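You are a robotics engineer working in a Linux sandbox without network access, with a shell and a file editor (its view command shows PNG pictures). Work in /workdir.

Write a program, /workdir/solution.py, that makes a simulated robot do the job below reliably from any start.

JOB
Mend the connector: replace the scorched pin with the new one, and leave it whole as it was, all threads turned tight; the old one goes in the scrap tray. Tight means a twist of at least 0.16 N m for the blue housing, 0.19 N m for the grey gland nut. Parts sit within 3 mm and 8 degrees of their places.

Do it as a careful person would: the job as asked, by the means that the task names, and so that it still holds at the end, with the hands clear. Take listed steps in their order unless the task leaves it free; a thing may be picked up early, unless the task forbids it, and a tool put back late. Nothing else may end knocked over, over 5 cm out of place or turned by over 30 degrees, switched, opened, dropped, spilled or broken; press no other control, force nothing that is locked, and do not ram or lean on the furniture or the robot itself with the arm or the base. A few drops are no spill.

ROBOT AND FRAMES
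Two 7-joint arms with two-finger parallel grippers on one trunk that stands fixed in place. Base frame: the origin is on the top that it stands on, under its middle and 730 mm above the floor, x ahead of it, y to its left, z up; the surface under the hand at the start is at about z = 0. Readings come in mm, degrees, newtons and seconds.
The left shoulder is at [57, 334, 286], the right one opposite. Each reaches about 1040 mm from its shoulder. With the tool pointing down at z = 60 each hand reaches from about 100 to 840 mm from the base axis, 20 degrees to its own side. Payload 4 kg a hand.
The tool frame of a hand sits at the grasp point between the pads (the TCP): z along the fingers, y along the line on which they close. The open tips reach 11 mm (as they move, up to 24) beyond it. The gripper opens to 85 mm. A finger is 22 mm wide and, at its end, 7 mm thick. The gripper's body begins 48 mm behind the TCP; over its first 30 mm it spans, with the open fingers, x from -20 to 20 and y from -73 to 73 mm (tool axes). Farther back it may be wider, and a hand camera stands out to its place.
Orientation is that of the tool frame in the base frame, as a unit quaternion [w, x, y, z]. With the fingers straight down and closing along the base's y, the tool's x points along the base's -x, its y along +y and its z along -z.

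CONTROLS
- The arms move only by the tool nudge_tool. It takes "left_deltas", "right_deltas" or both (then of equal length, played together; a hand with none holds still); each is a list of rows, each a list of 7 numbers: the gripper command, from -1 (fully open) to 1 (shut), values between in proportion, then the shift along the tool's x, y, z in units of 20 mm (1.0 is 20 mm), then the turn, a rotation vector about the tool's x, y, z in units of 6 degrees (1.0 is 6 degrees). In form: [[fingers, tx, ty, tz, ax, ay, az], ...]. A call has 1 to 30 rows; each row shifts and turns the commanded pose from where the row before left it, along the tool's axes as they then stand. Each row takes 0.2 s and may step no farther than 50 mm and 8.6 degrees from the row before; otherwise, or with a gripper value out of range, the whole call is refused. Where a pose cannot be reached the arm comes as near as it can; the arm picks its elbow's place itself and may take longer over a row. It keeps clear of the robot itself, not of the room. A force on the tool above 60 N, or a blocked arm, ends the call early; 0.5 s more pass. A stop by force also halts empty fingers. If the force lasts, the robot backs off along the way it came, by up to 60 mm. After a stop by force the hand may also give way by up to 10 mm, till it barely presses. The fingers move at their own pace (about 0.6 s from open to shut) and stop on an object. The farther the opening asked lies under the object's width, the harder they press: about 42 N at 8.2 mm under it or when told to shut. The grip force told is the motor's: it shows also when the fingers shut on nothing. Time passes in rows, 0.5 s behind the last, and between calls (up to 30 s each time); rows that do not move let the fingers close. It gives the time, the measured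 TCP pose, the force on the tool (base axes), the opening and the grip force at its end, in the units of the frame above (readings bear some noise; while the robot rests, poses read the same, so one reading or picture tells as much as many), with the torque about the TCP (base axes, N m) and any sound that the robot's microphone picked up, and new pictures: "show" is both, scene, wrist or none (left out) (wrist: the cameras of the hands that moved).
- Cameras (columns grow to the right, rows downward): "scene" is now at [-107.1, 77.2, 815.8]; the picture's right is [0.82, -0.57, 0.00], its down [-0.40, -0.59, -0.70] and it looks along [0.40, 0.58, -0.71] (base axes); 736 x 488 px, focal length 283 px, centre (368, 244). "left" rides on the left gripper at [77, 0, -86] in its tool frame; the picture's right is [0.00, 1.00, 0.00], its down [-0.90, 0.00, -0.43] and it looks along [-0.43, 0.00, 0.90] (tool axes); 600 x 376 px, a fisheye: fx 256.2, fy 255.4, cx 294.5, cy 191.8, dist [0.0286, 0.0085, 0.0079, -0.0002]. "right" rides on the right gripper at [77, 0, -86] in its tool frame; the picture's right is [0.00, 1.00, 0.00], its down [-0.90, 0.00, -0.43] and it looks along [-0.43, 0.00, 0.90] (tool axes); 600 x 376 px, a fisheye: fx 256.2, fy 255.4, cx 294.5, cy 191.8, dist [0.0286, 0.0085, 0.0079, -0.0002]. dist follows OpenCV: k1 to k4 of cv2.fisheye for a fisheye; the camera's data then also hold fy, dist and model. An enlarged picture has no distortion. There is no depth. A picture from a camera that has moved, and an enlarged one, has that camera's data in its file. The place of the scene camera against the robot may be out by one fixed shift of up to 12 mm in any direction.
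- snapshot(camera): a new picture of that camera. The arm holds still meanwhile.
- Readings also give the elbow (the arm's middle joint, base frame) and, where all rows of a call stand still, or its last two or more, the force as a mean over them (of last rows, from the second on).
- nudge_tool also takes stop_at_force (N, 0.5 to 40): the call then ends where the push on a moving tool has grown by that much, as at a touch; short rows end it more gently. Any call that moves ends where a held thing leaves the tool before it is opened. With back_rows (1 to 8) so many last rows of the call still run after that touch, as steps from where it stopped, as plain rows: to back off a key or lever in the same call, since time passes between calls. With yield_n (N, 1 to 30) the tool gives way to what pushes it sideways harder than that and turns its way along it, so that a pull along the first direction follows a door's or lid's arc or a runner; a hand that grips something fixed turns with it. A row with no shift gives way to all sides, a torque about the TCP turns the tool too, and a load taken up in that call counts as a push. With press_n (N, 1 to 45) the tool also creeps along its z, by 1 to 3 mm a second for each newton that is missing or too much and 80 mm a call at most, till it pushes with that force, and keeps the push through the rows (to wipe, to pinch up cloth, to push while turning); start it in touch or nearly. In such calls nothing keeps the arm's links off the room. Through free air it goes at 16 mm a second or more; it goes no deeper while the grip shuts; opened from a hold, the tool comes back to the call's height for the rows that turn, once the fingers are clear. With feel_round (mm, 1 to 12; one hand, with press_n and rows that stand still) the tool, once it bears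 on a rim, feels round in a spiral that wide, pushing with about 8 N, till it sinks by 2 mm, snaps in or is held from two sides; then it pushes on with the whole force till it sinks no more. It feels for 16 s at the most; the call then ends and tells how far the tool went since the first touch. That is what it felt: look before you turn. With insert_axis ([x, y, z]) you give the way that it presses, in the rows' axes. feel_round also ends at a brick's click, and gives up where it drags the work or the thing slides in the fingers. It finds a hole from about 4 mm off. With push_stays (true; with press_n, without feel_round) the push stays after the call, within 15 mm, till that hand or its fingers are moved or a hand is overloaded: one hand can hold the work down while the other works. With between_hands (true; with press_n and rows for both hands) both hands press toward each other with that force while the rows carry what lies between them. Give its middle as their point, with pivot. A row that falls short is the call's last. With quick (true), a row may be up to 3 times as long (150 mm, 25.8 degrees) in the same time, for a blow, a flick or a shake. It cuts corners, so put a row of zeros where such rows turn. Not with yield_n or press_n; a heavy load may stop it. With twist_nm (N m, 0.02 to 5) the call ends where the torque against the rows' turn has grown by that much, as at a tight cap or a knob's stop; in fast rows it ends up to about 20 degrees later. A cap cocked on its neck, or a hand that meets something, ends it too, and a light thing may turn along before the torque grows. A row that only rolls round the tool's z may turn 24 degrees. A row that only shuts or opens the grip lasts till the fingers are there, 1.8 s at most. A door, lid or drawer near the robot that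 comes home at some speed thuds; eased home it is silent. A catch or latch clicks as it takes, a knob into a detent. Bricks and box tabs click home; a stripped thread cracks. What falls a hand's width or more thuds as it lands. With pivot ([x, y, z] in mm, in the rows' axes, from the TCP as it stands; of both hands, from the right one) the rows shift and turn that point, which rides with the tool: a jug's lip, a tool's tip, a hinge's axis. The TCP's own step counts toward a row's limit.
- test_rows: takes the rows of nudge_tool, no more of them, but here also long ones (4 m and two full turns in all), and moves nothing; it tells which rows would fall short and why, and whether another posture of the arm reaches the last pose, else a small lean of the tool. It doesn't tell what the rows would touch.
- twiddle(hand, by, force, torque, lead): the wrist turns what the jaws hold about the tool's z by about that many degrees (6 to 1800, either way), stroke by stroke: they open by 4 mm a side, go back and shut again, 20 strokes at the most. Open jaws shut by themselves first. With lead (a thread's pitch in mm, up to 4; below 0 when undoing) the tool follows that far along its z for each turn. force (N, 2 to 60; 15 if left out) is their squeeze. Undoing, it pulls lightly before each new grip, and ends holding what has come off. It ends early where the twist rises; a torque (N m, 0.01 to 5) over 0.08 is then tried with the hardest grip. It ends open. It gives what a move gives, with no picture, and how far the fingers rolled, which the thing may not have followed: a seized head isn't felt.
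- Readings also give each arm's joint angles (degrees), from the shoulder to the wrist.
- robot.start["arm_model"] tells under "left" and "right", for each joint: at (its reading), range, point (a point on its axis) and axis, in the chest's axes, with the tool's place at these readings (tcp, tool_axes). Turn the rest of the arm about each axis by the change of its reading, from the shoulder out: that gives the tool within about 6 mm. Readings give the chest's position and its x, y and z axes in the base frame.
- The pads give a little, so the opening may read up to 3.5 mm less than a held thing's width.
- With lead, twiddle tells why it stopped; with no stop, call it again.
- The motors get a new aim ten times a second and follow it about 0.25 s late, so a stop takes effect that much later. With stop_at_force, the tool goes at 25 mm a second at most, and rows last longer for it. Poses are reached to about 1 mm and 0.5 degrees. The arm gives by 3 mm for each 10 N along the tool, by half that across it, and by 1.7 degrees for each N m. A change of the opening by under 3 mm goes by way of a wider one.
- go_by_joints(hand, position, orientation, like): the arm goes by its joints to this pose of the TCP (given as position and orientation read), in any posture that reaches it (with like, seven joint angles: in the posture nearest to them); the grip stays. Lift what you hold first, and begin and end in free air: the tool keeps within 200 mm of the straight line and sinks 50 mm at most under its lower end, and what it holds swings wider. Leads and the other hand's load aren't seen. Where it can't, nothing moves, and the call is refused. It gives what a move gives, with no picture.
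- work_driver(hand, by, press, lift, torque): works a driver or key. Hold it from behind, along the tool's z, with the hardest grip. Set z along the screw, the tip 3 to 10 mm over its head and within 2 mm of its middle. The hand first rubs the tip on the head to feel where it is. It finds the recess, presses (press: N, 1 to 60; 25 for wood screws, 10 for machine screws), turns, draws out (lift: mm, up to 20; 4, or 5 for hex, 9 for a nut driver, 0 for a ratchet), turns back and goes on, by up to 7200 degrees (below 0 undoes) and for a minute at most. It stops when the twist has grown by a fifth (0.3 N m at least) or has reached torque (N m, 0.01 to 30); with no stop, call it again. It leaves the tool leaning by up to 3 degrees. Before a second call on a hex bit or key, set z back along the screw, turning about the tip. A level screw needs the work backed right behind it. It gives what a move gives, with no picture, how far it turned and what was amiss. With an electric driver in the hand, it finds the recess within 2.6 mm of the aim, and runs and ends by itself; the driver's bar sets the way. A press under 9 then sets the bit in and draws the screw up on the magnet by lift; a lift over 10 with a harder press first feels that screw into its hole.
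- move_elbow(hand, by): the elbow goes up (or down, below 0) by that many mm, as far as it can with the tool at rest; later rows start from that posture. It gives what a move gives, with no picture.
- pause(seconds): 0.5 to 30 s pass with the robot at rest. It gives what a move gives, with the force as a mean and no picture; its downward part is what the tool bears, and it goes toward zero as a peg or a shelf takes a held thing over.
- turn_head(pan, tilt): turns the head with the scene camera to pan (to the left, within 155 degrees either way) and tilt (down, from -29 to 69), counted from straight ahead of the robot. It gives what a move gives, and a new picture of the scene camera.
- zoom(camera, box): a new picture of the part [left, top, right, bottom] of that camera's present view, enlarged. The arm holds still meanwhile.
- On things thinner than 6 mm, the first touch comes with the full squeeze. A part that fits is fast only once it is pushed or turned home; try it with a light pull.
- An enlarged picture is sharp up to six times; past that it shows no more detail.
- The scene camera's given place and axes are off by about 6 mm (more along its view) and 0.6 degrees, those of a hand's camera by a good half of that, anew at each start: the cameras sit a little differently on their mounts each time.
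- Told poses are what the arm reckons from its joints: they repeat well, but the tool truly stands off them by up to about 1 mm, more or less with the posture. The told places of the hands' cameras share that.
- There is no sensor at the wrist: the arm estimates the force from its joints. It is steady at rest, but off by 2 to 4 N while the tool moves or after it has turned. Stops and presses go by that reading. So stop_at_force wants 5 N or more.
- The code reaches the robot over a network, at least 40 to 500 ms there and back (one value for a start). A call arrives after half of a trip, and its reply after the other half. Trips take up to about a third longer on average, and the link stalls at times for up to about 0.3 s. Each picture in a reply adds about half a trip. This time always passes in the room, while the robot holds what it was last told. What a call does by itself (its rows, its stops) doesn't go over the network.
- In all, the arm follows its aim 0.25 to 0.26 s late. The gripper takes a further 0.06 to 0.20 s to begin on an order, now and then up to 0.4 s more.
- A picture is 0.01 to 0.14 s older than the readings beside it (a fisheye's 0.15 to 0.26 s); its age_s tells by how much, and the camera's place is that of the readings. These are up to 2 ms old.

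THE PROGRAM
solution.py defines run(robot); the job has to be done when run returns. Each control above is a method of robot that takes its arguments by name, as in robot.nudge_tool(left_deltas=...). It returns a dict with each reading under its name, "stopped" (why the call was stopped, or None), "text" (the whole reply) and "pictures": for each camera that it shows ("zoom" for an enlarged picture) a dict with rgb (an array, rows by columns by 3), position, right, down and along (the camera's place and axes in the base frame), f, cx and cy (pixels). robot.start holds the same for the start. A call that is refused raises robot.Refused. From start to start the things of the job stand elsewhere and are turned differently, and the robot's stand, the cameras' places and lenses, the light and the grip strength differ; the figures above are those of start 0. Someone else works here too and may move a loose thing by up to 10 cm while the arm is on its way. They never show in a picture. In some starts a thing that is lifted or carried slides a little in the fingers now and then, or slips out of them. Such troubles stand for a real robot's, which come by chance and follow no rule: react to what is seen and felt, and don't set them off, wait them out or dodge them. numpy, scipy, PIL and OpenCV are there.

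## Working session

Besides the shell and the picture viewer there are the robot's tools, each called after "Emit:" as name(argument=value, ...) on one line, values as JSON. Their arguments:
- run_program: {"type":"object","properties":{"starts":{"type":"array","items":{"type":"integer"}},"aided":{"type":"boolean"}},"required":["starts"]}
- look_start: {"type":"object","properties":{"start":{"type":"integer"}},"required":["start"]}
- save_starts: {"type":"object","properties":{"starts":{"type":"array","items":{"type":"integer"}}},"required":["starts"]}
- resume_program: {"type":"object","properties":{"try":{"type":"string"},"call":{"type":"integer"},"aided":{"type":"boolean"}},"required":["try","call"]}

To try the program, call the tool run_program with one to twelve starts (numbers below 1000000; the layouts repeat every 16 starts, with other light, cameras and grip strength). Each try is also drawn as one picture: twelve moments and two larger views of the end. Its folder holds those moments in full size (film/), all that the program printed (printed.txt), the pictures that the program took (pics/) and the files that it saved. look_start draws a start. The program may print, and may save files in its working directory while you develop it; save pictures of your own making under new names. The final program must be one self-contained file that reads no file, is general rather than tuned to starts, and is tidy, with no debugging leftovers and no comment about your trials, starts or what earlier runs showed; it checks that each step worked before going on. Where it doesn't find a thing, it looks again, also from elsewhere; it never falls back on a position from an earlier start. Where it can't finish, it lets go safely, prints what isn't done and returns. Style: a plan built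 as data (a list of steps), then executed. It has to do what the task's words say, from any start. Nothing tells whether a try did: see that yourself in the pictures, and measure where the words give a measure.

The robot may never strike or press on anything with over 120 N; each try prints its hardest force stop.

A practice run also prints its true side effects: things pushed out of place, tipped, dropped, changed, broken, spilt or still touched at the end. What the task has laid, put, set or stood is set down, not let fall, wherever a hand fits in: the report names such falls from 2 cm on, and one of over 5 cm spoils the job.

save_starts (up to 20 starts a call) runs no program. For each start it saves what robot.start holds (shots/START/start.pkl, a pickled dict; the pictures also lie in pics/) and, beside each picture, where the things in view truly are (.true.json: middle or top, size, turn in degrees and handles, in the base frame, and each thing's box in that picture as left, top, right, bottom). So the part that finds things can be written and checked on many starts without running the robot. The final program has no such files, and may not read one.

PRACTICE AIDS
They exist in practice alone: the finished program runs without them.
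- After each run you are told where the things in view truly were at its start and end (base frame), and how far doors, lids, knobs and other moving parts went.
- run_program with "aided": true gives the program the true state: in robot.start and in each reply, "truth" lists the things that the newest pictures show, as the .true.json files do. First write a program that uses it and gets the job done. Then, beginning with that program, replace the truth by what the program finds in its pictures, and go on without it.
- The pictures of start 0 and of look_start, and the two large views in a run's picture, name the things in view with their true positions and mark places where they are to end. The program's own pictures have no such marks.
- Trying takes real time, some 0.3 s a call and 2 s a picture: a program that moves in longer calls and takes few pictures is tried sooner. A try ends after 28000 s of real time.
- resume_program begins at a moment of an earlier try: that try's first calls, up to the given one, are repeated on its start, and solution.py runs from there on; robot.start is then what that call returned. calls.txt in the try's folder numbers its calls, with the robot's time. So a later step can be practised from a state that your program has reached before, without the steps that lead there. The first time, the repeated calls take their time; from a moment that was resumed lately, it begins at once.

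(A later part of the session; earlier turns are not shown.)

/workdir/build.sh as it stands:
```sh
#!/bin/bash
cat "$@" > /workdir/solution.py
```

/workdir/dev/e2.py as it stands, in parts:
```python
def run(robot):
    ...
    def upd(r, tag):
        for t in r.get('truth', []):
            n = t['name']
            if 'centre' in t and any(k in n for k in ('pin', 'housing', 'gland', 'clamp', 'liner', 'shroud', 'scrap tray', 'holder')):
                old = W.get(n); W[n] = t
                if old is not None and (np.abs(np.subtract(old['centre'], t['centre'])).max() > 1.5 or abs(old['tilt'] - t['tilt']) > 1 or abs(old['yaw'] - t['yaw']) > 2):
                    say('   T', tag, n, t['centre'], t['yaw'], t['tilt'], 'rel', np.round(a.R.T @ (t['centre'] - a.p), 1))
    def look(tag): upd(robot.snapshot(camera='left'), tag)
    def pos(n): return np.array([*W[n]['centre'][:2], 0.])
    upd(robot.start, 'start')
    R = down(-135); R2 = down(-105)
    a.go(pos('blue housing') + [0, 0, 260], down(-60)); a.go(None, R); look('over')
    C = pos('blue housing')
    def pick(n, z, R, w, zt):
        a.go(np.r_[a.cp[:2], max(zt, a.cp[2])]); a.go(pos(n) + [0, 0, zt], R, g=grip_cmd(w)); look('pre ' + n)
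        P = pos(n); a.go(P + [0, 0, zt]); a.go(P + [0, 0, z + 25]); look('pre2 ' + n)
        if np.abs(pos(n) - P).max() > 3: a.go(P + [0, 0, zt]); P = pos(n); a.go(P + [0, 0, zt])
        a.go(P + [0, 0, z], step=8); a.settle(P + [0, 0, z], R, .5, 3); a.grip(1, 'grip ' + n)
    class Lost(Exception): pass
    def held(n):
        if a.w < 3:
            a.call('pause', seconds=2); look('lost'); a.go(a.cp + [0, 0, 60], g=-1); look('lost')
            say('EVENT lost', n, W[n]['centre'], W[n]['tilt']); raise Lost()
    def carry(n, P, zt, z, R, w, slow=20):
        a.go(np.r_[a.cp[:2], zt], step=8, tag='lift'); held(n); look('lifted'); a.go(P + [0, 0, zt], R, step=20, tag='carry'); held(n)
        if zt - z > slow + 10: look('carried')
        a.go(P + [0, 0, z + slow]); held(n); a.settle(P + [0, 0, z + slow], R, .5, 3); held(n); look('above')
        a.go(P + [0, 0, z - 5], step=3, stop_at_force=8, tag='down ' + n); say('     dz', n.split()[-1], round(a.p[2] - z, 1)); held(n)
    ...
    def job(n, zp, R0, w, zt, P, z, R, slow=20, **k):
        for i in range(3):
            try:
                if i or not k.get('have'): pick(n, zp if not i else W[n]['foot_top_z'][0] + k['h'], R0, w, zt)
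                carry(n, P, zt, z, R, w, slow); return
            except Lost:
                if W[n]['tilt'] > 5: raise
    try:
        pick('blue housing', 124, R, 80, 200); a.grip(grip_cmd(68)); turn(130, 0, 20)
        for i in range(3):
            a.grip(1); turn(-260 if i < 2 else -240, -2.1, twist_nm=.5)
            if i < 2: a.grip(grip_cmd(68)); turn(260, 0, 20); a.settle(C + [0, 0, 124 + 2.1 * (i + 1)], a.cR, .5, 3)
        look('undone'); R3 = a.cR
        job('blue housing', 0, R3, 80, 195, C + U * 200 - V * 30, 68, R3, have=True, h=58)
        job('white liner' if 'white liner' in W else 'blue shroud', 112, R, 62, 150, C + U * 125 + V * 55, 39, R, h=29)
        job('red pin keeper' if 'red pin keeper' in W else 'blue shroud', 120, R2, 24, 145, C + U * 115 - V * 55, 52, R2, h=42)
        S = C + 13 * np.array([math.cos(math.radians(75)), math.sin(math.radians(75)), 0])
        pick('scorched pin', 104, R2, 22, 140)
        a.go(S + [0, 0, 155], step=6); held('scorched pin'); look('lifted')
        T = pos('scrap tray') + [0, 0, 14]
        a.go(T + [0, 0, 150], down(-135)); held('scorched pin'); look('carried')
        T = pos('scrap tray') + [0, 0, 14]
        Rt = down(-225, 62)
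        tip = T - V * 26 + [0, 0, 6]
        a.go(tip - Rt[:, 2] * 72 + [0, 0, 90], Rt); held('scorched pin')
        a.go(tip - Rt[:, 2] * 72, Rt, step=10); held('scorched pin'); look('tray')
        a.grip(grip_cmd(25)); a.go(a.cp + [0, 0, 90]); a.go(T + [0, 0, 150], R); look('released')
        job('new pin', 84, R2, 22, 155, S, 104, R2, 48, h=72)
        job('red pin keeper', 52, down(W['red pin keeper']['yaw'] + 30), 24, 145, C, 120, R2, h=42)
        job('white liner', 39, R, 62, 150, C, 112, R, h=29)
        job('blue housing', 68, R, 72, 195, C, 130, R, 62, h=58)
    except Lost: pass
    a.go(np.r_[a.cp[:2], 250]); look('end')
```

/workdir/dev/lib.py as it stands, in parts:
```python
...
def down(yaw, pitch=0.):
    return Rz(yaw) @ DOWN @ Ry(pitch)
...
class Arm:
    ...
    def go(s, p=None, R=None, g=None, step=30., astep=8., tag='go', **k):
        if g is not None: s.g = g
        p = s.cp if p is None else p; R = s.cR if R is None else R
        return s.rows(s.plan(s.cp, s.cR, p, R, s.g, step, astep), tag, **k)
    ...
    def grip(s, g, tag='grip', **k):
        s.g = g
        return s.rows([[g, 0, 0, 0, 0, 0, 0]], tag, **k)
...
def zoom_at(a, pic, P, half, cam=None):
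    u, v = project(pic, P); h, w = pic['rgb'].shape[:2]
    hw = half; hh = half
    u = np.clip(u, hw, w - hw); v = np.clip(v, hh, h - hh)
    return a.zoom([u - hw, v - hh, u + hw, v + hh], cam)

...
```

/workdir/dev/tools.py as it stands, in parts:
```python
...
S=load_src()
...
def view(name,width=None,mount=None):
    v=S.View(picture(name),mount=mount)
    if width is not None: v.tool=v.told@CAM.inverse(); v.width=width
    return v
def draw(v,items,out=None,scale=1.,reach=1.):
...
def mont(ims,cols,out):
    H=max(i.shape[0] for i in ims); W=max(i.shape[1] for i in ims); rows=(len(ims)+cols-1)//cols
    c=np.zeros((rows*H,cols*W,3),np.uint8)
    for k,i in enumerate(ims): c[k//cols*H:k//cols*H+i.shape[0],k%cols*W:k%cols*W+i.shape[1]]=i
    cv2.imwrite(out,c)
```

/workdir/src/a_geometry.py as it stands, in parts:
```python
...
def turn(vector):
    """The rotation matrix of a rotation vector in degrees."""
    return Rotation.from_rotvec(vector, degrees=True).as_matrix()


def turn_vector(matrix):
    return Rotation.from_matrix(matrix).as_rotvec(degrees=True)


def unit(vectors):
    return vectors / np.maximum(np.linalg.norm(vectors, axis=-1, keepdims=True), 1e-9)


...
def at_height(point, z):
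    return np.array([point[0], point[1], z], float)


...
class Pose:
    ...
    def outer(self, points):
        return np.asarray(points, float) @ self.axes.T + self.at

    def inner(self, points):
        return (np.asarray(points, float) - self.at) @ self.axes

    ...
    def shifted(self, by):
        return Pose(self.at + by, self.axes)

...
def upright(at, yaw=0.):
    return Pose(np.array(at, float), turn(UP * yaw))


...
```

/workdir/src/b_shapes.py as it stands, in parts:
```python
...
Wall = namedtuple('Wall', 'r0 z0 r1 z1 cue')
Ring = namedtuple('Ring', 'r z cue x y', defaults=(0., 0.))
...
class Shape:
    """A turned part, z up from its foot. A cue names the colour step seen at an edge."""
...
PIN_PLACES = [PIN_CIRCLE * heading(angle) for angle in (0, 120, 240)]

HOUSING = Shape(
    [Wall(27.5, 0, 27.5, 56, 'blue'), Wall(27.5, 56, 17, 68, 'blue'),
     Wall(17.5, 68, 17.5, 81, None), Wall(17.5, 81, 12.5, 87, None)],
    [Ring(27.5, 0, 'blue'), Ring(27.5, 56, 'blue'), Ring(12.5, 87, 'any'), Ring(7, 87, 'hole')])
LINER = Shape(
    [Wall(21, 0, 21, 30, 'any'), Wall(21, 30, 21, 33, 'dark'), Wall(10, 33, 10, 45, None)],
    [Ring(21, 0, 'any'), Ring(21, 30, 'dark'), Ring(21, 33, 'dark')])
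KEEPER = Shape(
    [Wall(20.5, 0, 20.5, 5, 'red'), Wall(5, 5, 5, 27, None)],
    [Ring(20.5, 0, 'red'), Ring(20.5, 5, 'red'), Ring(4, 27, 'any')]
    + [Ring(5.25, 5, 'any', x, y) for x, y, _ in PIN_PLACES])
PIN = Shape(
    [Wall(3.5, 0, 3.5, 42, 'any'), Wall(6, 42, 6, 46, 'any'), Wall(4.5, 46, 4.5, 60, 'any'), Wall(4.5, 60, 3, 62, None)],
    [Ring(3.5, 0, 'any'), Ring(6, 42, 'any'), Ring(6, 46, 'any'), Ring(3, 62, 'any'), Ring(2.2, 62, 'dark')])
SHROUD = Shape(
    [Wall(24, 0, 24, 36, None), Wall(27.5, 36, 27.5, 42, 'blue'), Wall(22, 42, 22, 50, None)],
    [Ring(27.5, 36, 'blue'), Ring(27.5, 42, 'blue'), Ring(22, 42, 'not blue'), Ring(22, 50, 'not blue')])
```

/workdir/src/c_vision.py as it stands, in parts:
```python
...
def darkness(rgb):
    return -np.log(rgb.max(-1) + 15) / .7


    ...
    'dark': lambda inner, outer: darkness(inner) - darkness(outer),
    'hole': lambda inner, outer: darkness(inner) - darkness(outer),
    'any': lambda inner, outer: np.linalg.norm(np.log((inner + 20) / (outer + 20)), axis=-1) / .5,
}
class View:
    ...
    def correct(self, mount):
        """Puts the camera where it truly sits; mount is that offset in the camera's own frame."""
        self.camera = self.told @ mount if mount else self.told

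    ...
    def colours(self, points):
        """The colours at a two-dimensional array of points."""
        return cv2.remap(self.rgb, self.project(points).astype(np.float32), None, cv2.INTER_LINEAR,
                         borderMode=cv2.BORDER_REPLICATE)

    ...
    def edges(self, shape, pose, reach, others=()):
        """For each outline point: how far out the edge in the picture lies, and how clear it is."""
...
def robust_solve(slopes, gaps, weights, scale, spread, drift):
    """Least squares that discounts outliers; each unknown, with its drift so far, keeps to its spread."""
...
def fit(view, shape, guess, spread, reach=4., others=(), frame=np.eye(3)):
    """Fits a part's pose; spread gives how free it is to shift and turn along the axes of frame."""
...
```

View /workdir/tmp/m2.png

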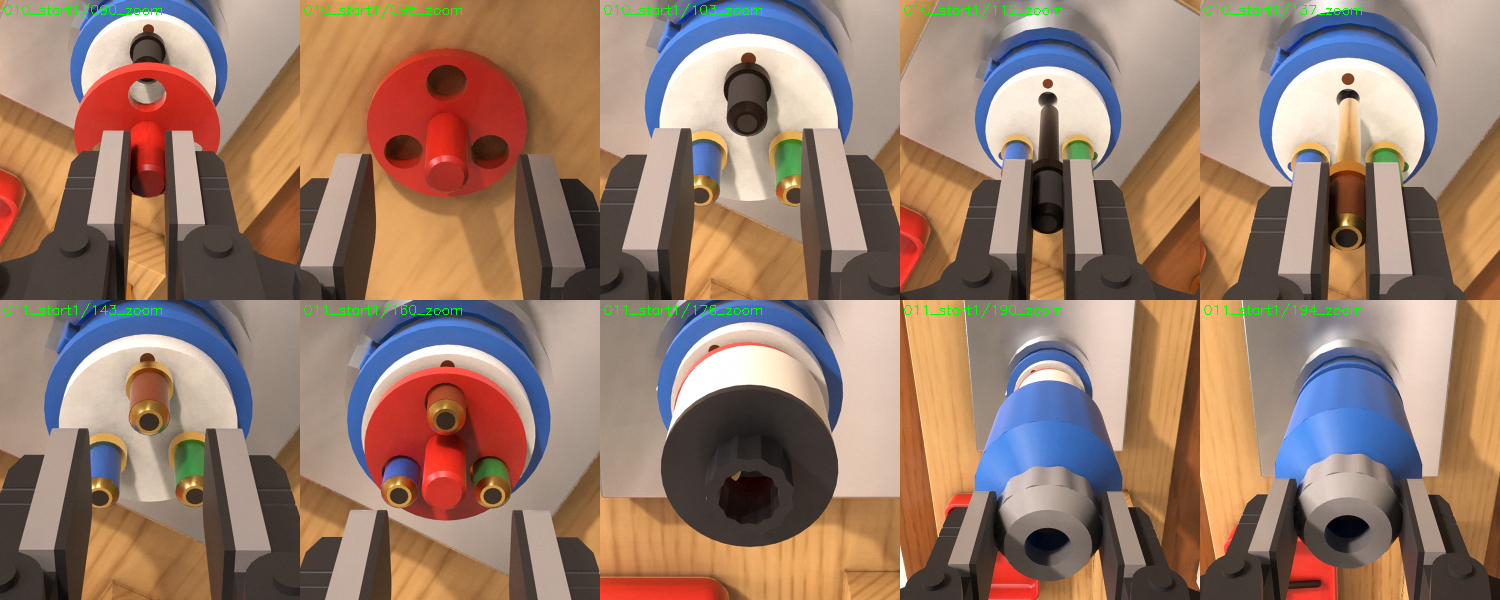

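```bash
cd /workdir && cat > dev/t1.py <<'E'
from tools import *
C=np.array([400,548,0.])
def side(name,P,z0,z1,hw,k=8):
    v=view(name); d=S.unit(S.at_height(P-v.camera.at,0)); r=np.cross(d,S.UP)
    xs=np.arange(-hw,hw,1/k); zs=np.arange(z1,z0,-1/k)
    im=v.colours(P+xs[None,:,None]*r+zs[:,None,None]*S.UP)[:,:,::-1].astype(np.uint8).copy()
    for z in range(int(z0//10+1)*10,int(z1),10):
        y=int((z1-z)*k); cv2.line(im,(0,y),(im.shape[1],y),(0,255,0),1); cv2.putText(im,str(z),(0,y-2),0,.5,(0,255,0))
    for x in range(-int(hw//10)*10,int(hw),10): cv2.line(im,(int((x+hw)*k),0),(int((x+hw)*k),im.shape[0]),(0,255,0),1)
    print(name,v.camera.at)
    return im
mont([side('runs/004_start1/pics/012_zoom',C,15,160,40,7),side('runs/007_start1/pics/055_zoom',C,35,135,35,9),side('runs/004_start1/pics/013_zoom',np.array([354,424.3,0]),30,82,15,18)],3,'tmp/m1.png')
E
python3 dev/t1.py
```

```text
runs/004_start1/pics/012_zoom [232.6 714.5 116.8]
runs/007_start1/pics/055_zoom [261.  684.6 106.2]
runs/004_start1/pics/013_zoom [232.7 714.5 116.8]
```

View /workdir/tmp/m1.png

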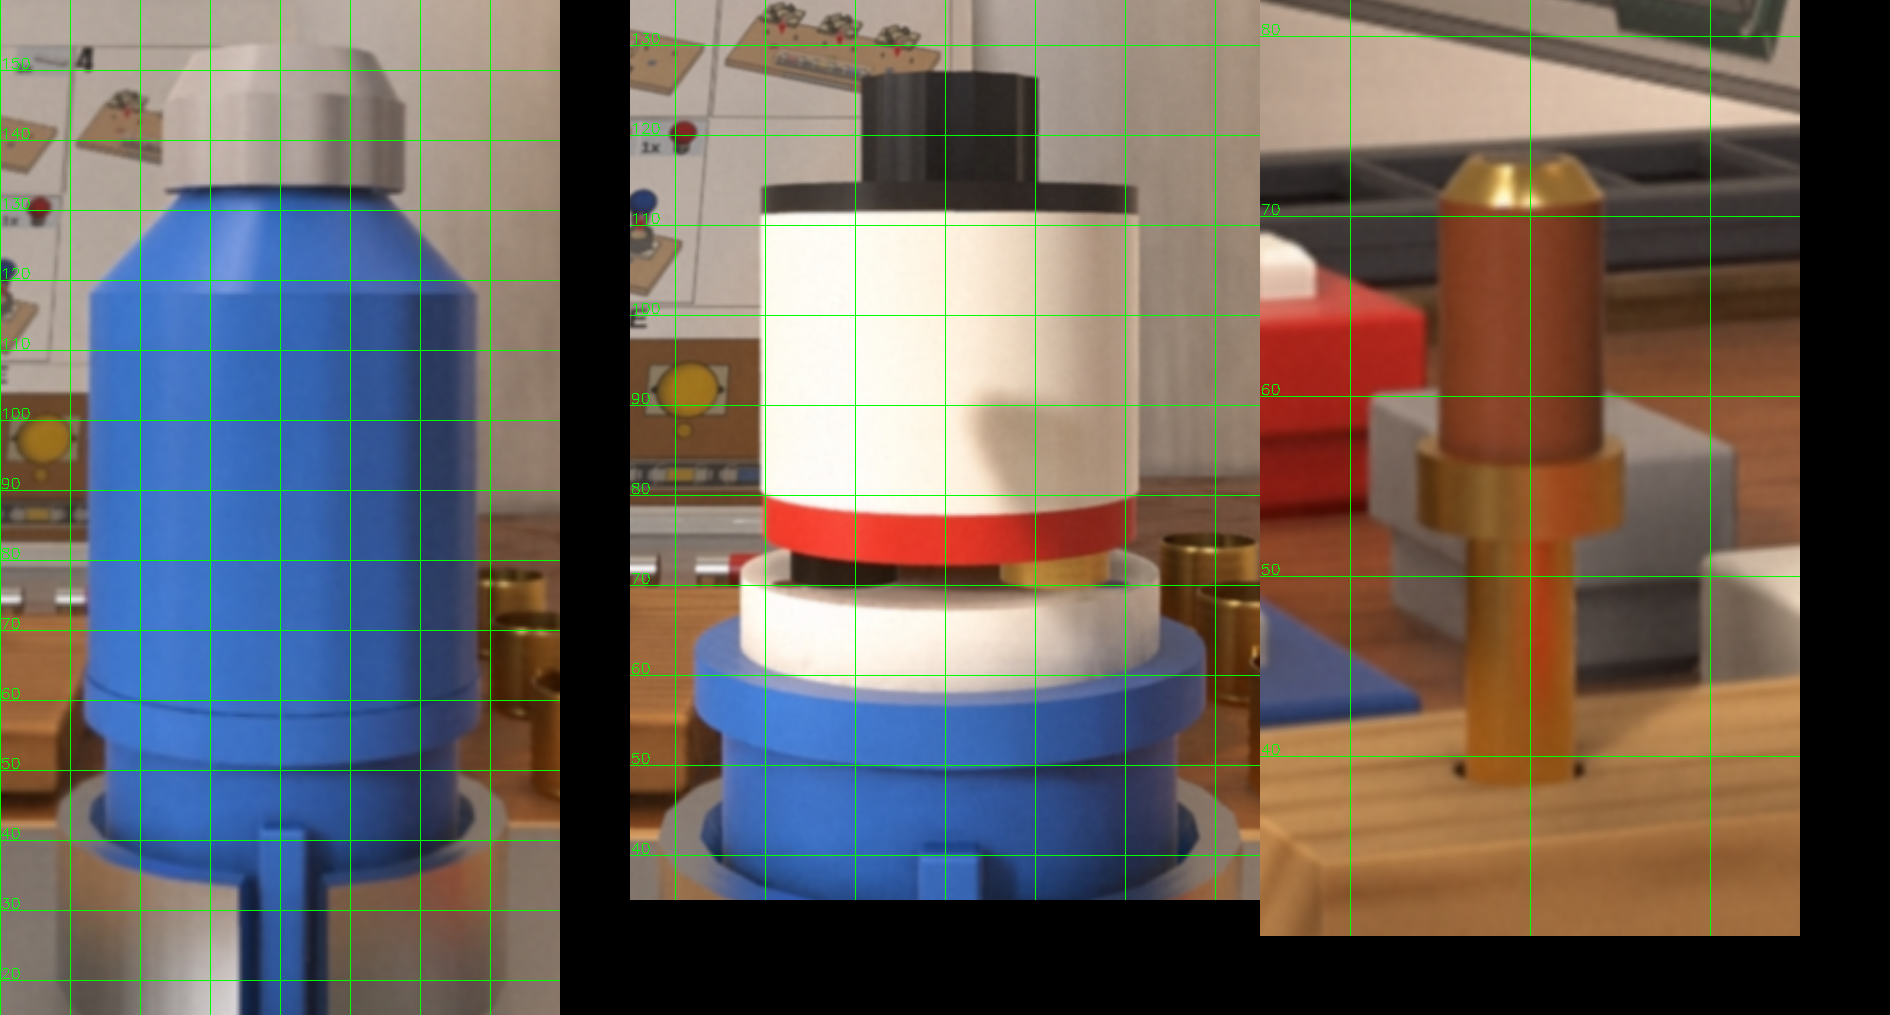

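```bash
cd /workdir && cat >> src/c_vision.py <<'E'

def calibrate(views, shape, guess):
    """Finds the camera's offset on its mount and the upright part's place from views all round it."""
    mount, pose, drift = Pose(np.zeros(3)), guess, np.zeros(9)
    spread = np.array([20, 20, 1.5, 3, 3, 3, .4, .4, .4])
    seen = []
    for view in views:
        alone = fit(view, shape, guess, [6, 6, 4, .5, .5, 0], reach=7.).pose
        points, across, gaps, weights = view.edges(shape, alone, .8)
        seen.append((alone.inner(points) - UP * 0, view.camera.inner(points + across * gaps[:, None]),
                     across @ view.camera.axes, weights))
    for scale in (3, 1, .4, .2, .2):
        slopes, gaps = [], []
        for view, (model, edge, across, _) in zip(views, seen):
            view.correct(mount)
            gaps.append((across * (edge - view.camera.inner(pose.outer(model)))).sum(1))
            slopes.append(np.hstack([across @ view.camera.axes.T, -across, -np.radians(np.cross(edge, across))]))
        weights = np.concatenate([entry[3] for entry in seen])
        step = robust_solve(np.vstack(slopes), np.concatenate(gaps), weights / 20, scale, spread, drift)
        drift += step
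        pose, mount = pose.shifted(step[:3]), mount @ Pose(step[3:6], turn(step[6:]))
    return mount, pose, float(np.average(np.abs(np.concatenate(gaps)) < .6, weights=weights))

E
sed -i 's/alone.inner(points) - UP \* 0/alone.inner(points)/' src/c_vision.py
python3 - <<'E'
import re
s=open('/workdir/src/b_shapes.py').read()
i=s.index('HOUSING = ')
s=s[:i]+'''HOUSING = Shape(
    [Wall(27.5, 0, 27.5, 54, 'blue'), Wall(27.5, 54, 15, 68, 'blue'),
     Wall(17.5, 68, 17.5, 80.5, None), Wall(17.5, 80.5, 12, 87, None)],
    [Ring(27.5, 0, 'blue'), Ring(27.5, 54, 'blue'), Ring(12, 87, 'any'), Ring(7, 87, 'dark')])
LINER = Shape(
    [Wall(21, 0, 21, 30, 'any'), Wall(21, 30, 21, 33, 'dark'), Wall(10, 33, 10, 45, None)],
    [Ring(21, 0, 'any'), Ring(21, 30, 'dark'), Ring(21, 33, 'dark')])
KEEPER = Shape(
    [Wall(20.5, 0, 20.5, 5, 'red'), Wall(5, 5, 5, 27, None)],
    [Ring(20.5, 0, 'red'), Ring(20.5, 5, 'red'), Ring(4, 27, 'any')]
    + [Ring(5, 5, 'any', x, y) for x, y, _ in PIN_PLACES])
PIN = Shape(
    [Wall(3, 2, 3, 42, 'any'), Wall(5.8, 42, 5.8, 46, 'any'), Wall(4.5, 46, 4.5, 59, 'any'), Wall(4.5, 59, 3, 62, None)],
    [Ring(3, 2, 'any'), Ring(5.8, 42, 'any'), Ring(5.8, 46, 'any'), Ring(4.5, 59, 'any'), Ring(2.2, 62, 'dark')])
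SHROUD = Shape(
    [Wall(25, 0, 25, 35, None), Wall(28, 35, 28, 42, 'blue'), Wall(23, 42, 23, 50, None)],
    [Ring(28, 35, 'blue'), Ring(28, 42, 'blue'), Ring(23, 42, 'not blue'), Ring(23, 50, 'not blue')])

'''
open('/workdir/src/b_shapes.py','w').write(s)
s=open('/workdir/src/c_vision.py').read()
s=s.replace("    'hole': lambda inner, outer: darkness(inner) - darkness(outer),\n","")
open('/workdir/src/c_vision.py','w').write(s)
E
cat > dev/t2.py <<'E'
from tools import *
import time
def ww(name):
    run,n=name.split('/pics/'); return None
hv=[view('runs/003_start1/pics/010_zoom',85),view('runs/004_start1/pics/012_zoom',85),view('runs/006_start1/pics/029_zoom',60),view('runs/006_start1/pics/032_zoom',35),view('runs/003_start1/pics/009_left',85),view('runs/003_start1/pics/002_left',85)]
t=time.time()
mount,pose,q=S.calibrate(hv,S.HOUSING,S.upright([400,548,66]))
print(mount.at,S.turn_vector(mount.axes),pose.at,q,time.time()-t)
for v in hv: v.correct(mount)
import pickle; pickle.dump((mount.at,mount.axes),open('tmp/mount1.pk','wb'))
for v in hv:
    f=S.fit(v,S.HOUSING,pose,[3,3,3,0,0,0],2); print(np.round(f.pose.at,2),f.quality,f.count)
mont([draw(v,[(S.HOUSING,pose)]) for v in hv],3,'tmp/m1.png')
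E
python3 dev/t2.py
```

```text
[-0.09605763  1.19374131 -0.77772683] [-0.14911109 -0.05935872 -0.06986642] [399.22444069 548.24457664  65.76477535] 0.5884815873205137 0.20310306549072266
[399.98 548.72  64.96] 0.47052329778671265 256
[400.7  546.62  65.67] 0.4263312518596649 199
[398.86 548.09  64.45] 0.5024955868721008 232
[399.41 548.35  66.03] 0.45370668172836304 208
[400.97 549.73  63.44] 0.38946786522865295 254
[398.93 549.41  60.6 ] 0.8040975332260132 257
```

View /workdir/tmp/m1.png

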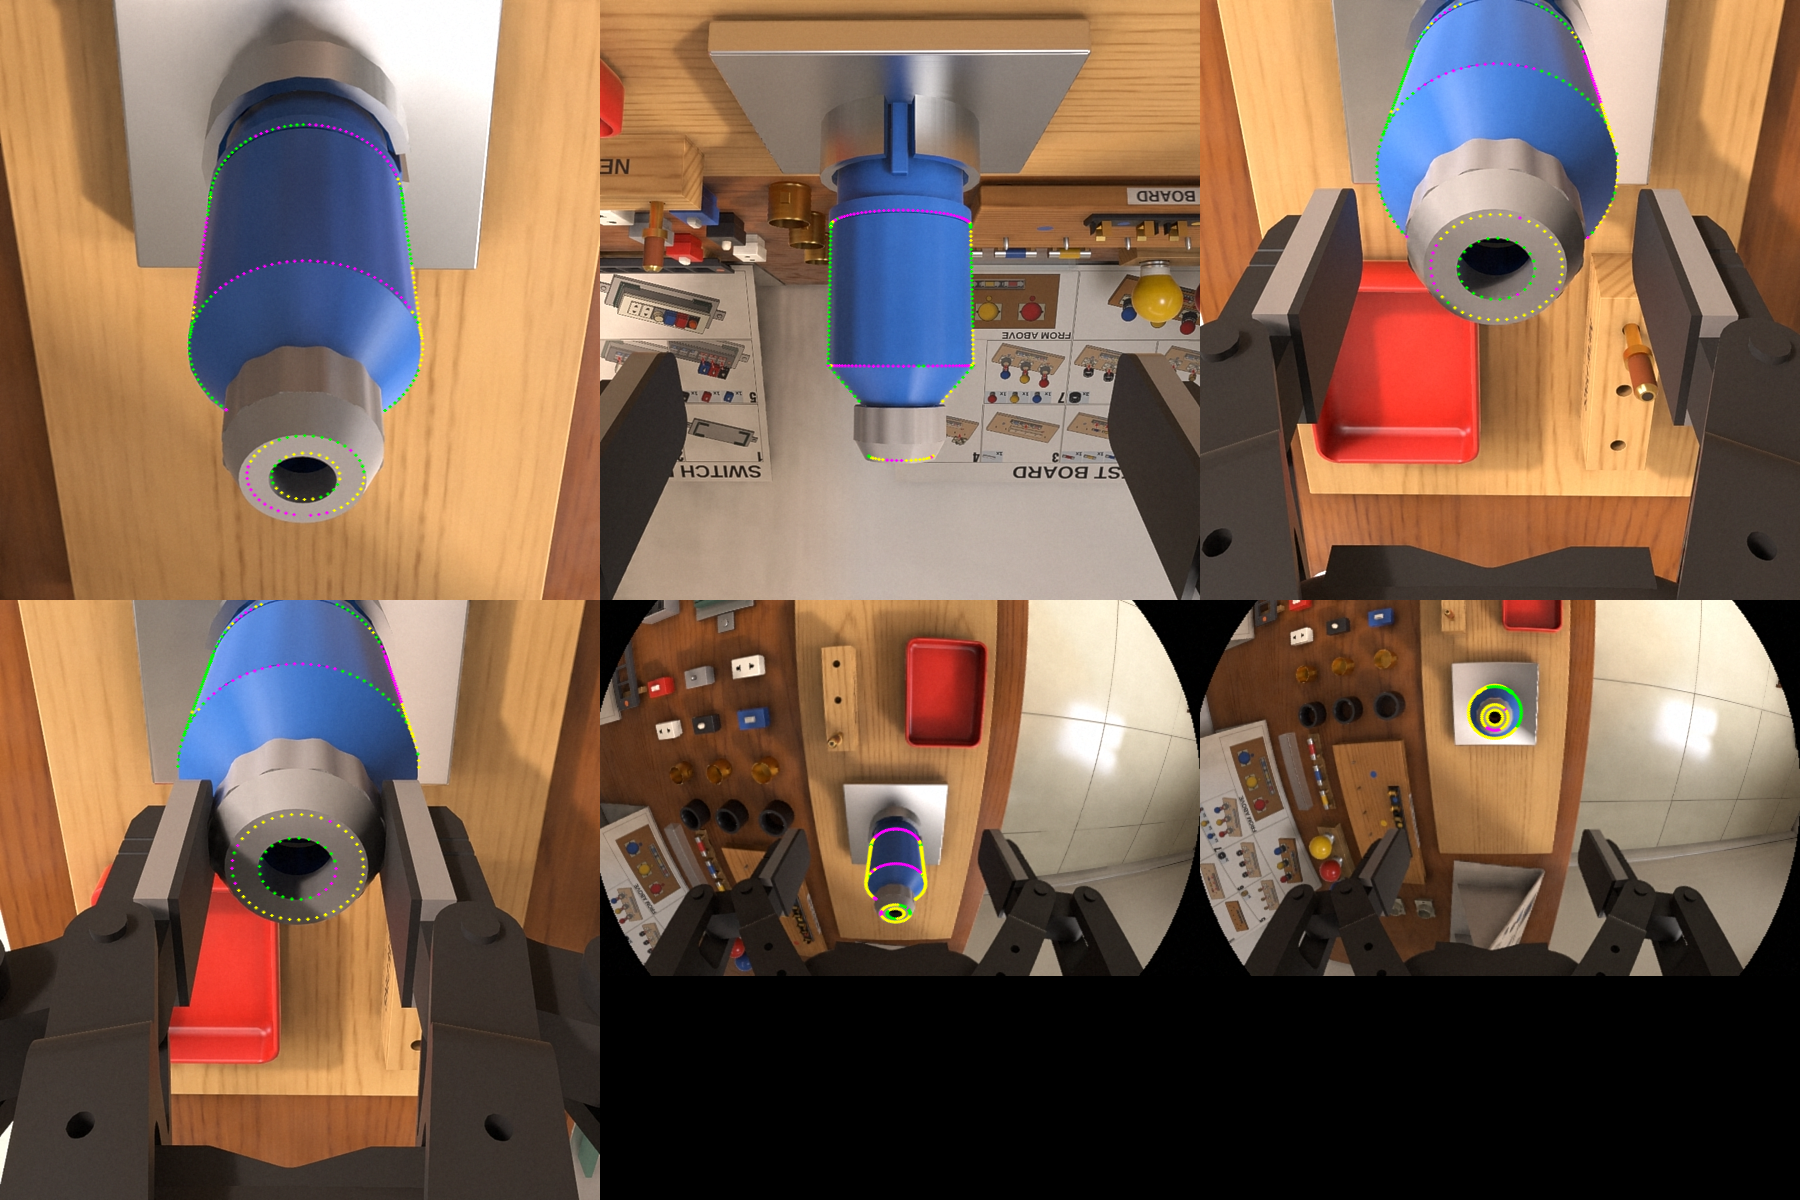

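```bash
cd /workdir && python3 - <<'E'
s=open('dev/e2.py').read()
s=s.replace("""    def look(tag): upd(robot.snapshot(camera='left'), tag)
""","""    import pickle
    D = []
    def keep(pic, tag):
        D.append(dict(tag=tag, pic={k: v for k, v in pic.items() if k != 'rgb'}, png=cv2.imencode('.png', pic['rgb'])[1], p=a.p, R=a.R, w=a.w, truth={k: dict(v) for k, v in W.items()}, j=a.r['left_joint angles']))
    def look(tag, P=None, rad=None):
        r = robot.snapshot(camera='left'); upd(r, tag); pic = r['pictures']['left']; keep(pic, tag)
        if P is None and focus: P = np.array(W[focus[0]]['centre']); rad = focus[1]
        if P is not None:
            half = max(50, rad * 256 / np.linalg.norm(P - np.array(pic['position'])))
            keep(zoom_at(a, pic, P, min(half, 187)), tag + ' zoom')
    focus = []
""")
s=s.replace("""    C = pos('blue housing')
""","""    C = pos('blue housing')
    for yaw, z, pitch in [(-135, 260, 0), (-45, 190, 0), (-135, 190, 0), (-225, 190, 0), (-315, 190, 0), (-225, 180, 25), (-135, 180, 25), (-45, 180, 25), (-105, 180, 0)]:
        if abs(yaw - prev) > 100 if 'prev' in dir() else False: a.go(None, down((yaw + prev) / 2))
        prev = yaw
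        a.go(C + [0, 0, z] + (down(yaw, pitch)[:, 2] * [-40, -40, 0]), down(yaw, pitch)); look(f'cal {yaw} {z} {pitch}', C + [0, 0, 120], 55)
    a.go(C + [0, 0, 260], R)
    a.go(C - U * 170 + [0, 0, 260], R); look('tray', C - U * 140 + [0, 0, 30], 130); a.go(C + [0, 0, 260], R)
""")
s=s.replace("""    def pick(n, z, R, w, zt):
""","""    def pick(n, z, R, w, zt):
        focus[:] = [n, 60 if 'housing' in n else 42]
""")
s=s.replace("a.grip(1, 'grip ' + n)","a.grip(1, 'grip ' + n); look('gripped ' + n)")
s=s.replace("a.go(S + [0, 0, 155], step=6)","a.go(S + [0, 0, 175], step=6)").replace("a.go(T + [0, 0, 150], down(-135))","a.go(T + [0, 0, 170], down(-135))")
s=s.replace("job('new pin', 84, R2, 22, 155","job('new pin', 84, R2, 22, 175").replace(", -2.1, twist_nm=.5)",", -2.1)")
s=s.replace("-260 if i < 2 else -240","-260")
s=s.replace("look('end')","look('end'); pickle.dump(D, open('data.pk', 'wb'))")
open('dev/e3.py','w').write(s)
E
./build.sh dev/lib.py dev/e3.py; python3 -c "import ast;ast.parse(open('solution.py').read())"
```

```text
(no output)
```

Emit:
run_program(starts=[3,4,7,2], aided=true)

```text
start 3: the program ran to its end; ended at 182 s after 161 calls; force stops 0; side effects: none; picture: runs/017_start3/film.png
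truly, at the start (base frame, mm): new pin middle [354.0, 424.0, 43.0], turned -135.0 degrees; black cord clamp middle [400.0, 548.0, 119.0], turned -135.0 degrees; blue shroud middle [399.0, 548.0, 49.0], turned -135.0 degrees; blue housing middle [400.0, 548.0, 105.0], turned -135.0 degrees; grey gland nut middle [400.0, 548.0, 143.0], turned -135.0 degrees; scrap top [251.0, 470.0, 14.0], turned -135.0 degrees; switch bar leaflet middle [513.0, -103.0, 133.0], turned -135.0 degrees; grey back box middle [346.0, 64.0, 13.0], turned -135.0 degrees; frame rest middle [410.0, 0.0, 5.0], turned -135.0 degrees; black grid middle [488.0, 78.0, 15.0], turned -135.0 degrees; steel holder middle [400.0, 548.0, 28.0], turned -135.0 degrees; black skirt ring middle [509.0, 431.0, 14.0], turned -135.0 degrees; white face plate middle [332.0, -78.0, 15.0], turned -135.0 degrees; brass lamp shell middle [460.0, 382.0, 13.0], turned -135.0 degrees; repair work board middle [400.0, 548.0, 20.0], turned -135.0 degrees; blue switch module middle [417.0, 332.0, 13.0], turned -135.0 degrees
truly, at the end (base frame, mm): new pin middle [354.0, 424.0, 43.0], turned -135.0 degrees; blue pin middle [388.0, 544.0, 63.0], turned -135.0 degrees; green pin middle [410.0, 539.0, 63.0], turned -135.0 degrees; red pin keeper middle [521.0, 590.0, 24.0], turned -135.0 degrees; white liner middle [450.0, 674.0, 25.0], turned -134.0 degrees; black cord clamp middle [450.0, 674.0, 46.0], turned -134.0 degrees; blue shroud middle [400.0, 548.0, 49.0], turned -135.0 degrees; blue housing middle [564.0, 668.0, 49.0], turned -75.0 degrees; grey gland nut middle [564.0, 668.0, 87.0], turned -75.0 degrees; scorched pin middle [404.0, 560.0, 63.0], turned -132.0 degrees; scrap top [251.0, 470.0, 14.0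], turned -135.0 degrees; steel holder middle [400.0, 548.0, 28.0], turned -135.0 degrees; repair work board middle [400.0, 548.0, 20.0], turned -135.0 degrees; black skirt ring middle [509.0, 431.0, 14.0], turned -135.0 degrees; scrap tray middle [251.0, 470.0, 21.0], turned -135.0 degrees; brass lamp shell middle [460.0, 382.0, 13.0], turned -135.0 degrees

start 4: the program ran to its end; ended at 330 s after 274 calls; force stops 0; side effects: none; picture: runs/017_start4/film.png
truly, at the start (base frame, mm): new pin middle [354.0, 424.0, 43.0], turned -135.0 degrees; black cord clamp middle [400.0, 548.0, 119.0], turned -135.0 degrees; blue shroud middle [399.0, 548.0, 49.0], turned -135.0 degrees; blue housing middle [400.0, 548.0, 105.0], turned -135.0 degrees; grey gland nut middle [400.0, 548.0, 143.0], turned -135.0 degrees; scrap top [251.0, 470.0, 14.0], turned -135.0 degrees; switch bar leaflet middle [513.0, -103.0, 133.0], turned -135.0 degrees; grey back box middle [346.0, 64.0, 13.0], turned -135.0 degrees; frame rest middle [410.0, 0.0, 5.0], turned -135.0 degrees; black grid middle [488.0, 78.0, 15.0], turned -135.0 degrees; white face plate middle [332.0, -78.0, 15.0], turned -135.0 degrees; steel holder middle [400.0, 548.0, 28.0], turned -135.0 degrees; repair work board middle [400.0, 548.0, 20.0], turned -135.0 degrees; black skirt ring middle [509.0, 431.0, 14.0], turned -135.0 degrees; cream dimmer knob middle [247.0, -71.0, 8.0], turned -135.0 degrees; red switch module middle [481.0, 184.0, 13.0], turned -135.0 degrees
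truly, at the end (base frame, mm): black cord clamp middle [399.0, 548.0, 119.0], turned -135.0 degrees; blue shroud middle [399.0, 548.0, 49.0], turned -135.0 degrees; blue housing middle [400.0, 548.0, 111.0], turned -75.0 degrees; grey gland nut middle [400.0, 548.0, 149.0], turned -75.0 degrees; scorched pin middle [247.0, 474.0, 19.0], turned 52.0 degrees; scrap top [251.0, 470.0, 14.0], turned -135.0 degrees; steel holder middle [400.0, 548.0, 28.0], turned -135.0 degrees; repair work board middle [400.0, 548.0, 20.0], turned -135.0 degrees; black skirt ring middle [509.0, 431.0, 14.0], turned -135.0 degrees; scrap tray middle [251.0, 470.0, 21.0], turned -135.0 degrees; brass lamp shell middle [460.0, 382.0, 13.0], turned -135.0 degrees; switch bar leaflet middle [513.0, -103.0, 133.0], turned -135.0 degrees; grey back box middle [346.0, 64.0, 13.0], turned -135.0 degrees; blue switch module middle [417.0, 332.0, 13.0], turned -135.0 degrees; frame rest middle [410.0, 0.0, 5.0], turned -135.0 degrees; black skirt ring middle [562.0, 378.0, 14.0], turned -135.0 degrees

start 7: the program ran to its end; ended at 313 s after 271 calls; force stops 0; side effects: none; picture: runs/017_start7/film.png
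truly, at the start (base frame, mm): new pin middle [354.0, 424.0, 43.0], turned -135.0 degrees; black cord clamp middle [400.0, 548.0, 119.0], turned -135.0 degrees; blue shroud middle [399.0, 548.0, 49.0], turned -135.0 degrees; blue housing middle [400.0, 548.0, 105.0], turned -135.0 degrees; grey gland nut middle [400.0, 548.0, 143.0], turned -135.0 degrees; scrap top [251.0, 470.0, 14.0], turned -135.0 degrees; grey back box middle [346.0, 64.0, 13.0], turned -135.0 degrees; frame rest middle [410.0, 0.0, 5.0], turned -135.0 degrees; switch bar leaflet middle [513.0, -103.0, 133.0], turned -135.0 degrees; black grid middle [488.0, 78.0, 15.0], turned -135.0 degrees; steel holder middle [400.0, 548.0, 28.0], turned -135.0 degrees; white face plate middle [332.0, -78.0, 15.0], turned -135.0 degrees; black skirt ring middle [509.0, 431.0, 14.0], turned -135.0 degrees; repair work board middle [400.0, 548.0, 20.0], turned -135.0 degrees; red switch module middle [481.0, 184.0, 13.0], turned -135.0 degrees; brass lamp shell middle [460.0, 382.0, 13.0], turned -135.0 degrees
truly, at the end (base frame, mm): black cord clamp middle [400.0, 548.0, 119.0], turned -135.0 degrees; blue shroud middle [400.0, 548.0, 49.0], turned -135.0 degrees; blue housing middle [400.0, 548.0, 111.0], turned -75.0 degrees; grey gland nut middle [400.0, 548.0, 149.0], turned -75.0 degrees; scorched pin middle [247.0, 470.0, 19.0], turned 48.0 degrees; scrap top [251.0, 470.0, 14.0], turned -135.0 degrees; steel holder middle [400.0, 548.0, 28.0], turned -135.0 degrees; repair work board middle [400.0, 548.0, 20.0], turned -135.0 degrees; grey back box middle [346.0, 64.0, 13.0], turned -135.0 degrees; black skirt ring middle [509.0, 431.0, 14.0], turned -135.0 degrees; scrap tray middle [251.0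, 470.0, 21.0], turned -135.0 degrees; frame rest middle [410.0, 0.0, 5.0], turned -135.0 degrees; switch bar leaflet middle [513.0, -103.0, 133.0], turned -135.0 degrees; black grid middle [488.0, 78.0, 15.0], turned -135.0 degrees; brass lamp shell middle [460.0, 382.0, 13.0], turned -135.0 degrees; white face plate middle [332.0, -78.0, 15.0], turned -135.0 degrees

start 2: the program ran to its end; ended at 302 s after 276 calls; force stops 0; side effects: none; picture: runs/017_start2/film.png
truly, at the start (base frame, mm): new pin middle [354.0, 495.0, 43.0], turned -135.0 degrees; blue shroud middle [399.0, 619.0, 49.0], turned -135.0 degrees; blue housing middle [400.0, 619.0, 105.0], turned -135.0 degrees; grey gland nut middle [400.0, 619.0, 143.0], turned -135.0 degrees; scrap top [251.0, 541.0, 14.0], turned -135.0 degrees; switch bar leaflet middle [513.0, -32.0, 133.0], turned -135.0 degrees; frame rest middle [410.0, 71.0, 5.0], turned -135.0 degrees; white face plate middle [332.0, -7.0, 15.0], turned -135.0 degrees; black grid middle [488.0, 148.0, 15.0], turned -135.0 degrees; steel holder middle [400.0, 619.0, 28.0], turned -135.0 degrees; grey back box middle [347.0, 134.0, 13.0], turned -135.0 degrees; scrap tray middle [251.0, 541.0, 21.0], turned -135.0 degrees; repair work board middle [400.0, 619.0, 20.0], turned -135.0 degrees; brass lamp shell middle [460.0, 452.0, 13.0], turned -135.0 degrees; blue switch module middle [417.0, 403.0, 13.0], turned -135.0 degrees; black skirt ring middle [509.0, 502.0, 14.0], turned -135.0 degrees
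truly, at the end (base frame, mm): black cord clamp middle [400.0, 619.0, 119.0], turned -135.0 degrees; blue shroud middle [400.0, 619.0, 49.0], turned -135.0 degrees; blue housing middle [400.0, 619.0, 111.0], turned -75.0 degrees; grey gland nut middle [400.0, 619.0, 149.0], turned -75.0 degrees; scorched pin middle [251.0, 547.0, 19.0], turned -153.0 degrees; scrap top [251.0, 541.0, 14.0], turned -135.0 degrees; steel holder middle [400.0, 619.0, 28.0], turned -135.0 degrees; repair work board middle [400.0, 619.0, 20.0], turned -135.0 degrees; black skirt ring middle [509.0, 502.0, 14.0], turned -135.0 degrees; switch bar leaflet middle [513.0, -32.0, 133.0], turned -135.0 degrees; scrap tray middle [251.0, 541.0, 21.0], turned -135.0 degrees; brass lamp shell middle [460.0, 452.0, 13.0], turned -135.0 degrees; blue switch module middle [417.0, 403.0, 13.0], turned -135.0 degrees; black skirt ring middle [562.0, 449.0, 14.0], turned -135.0 degrees; brass lamp shell middle [513.0, 399.0, 13.0], turned -135.0 degrees; white outlet module middle [375.0, 361.0, 11.0], turned -135.0 degrees
```

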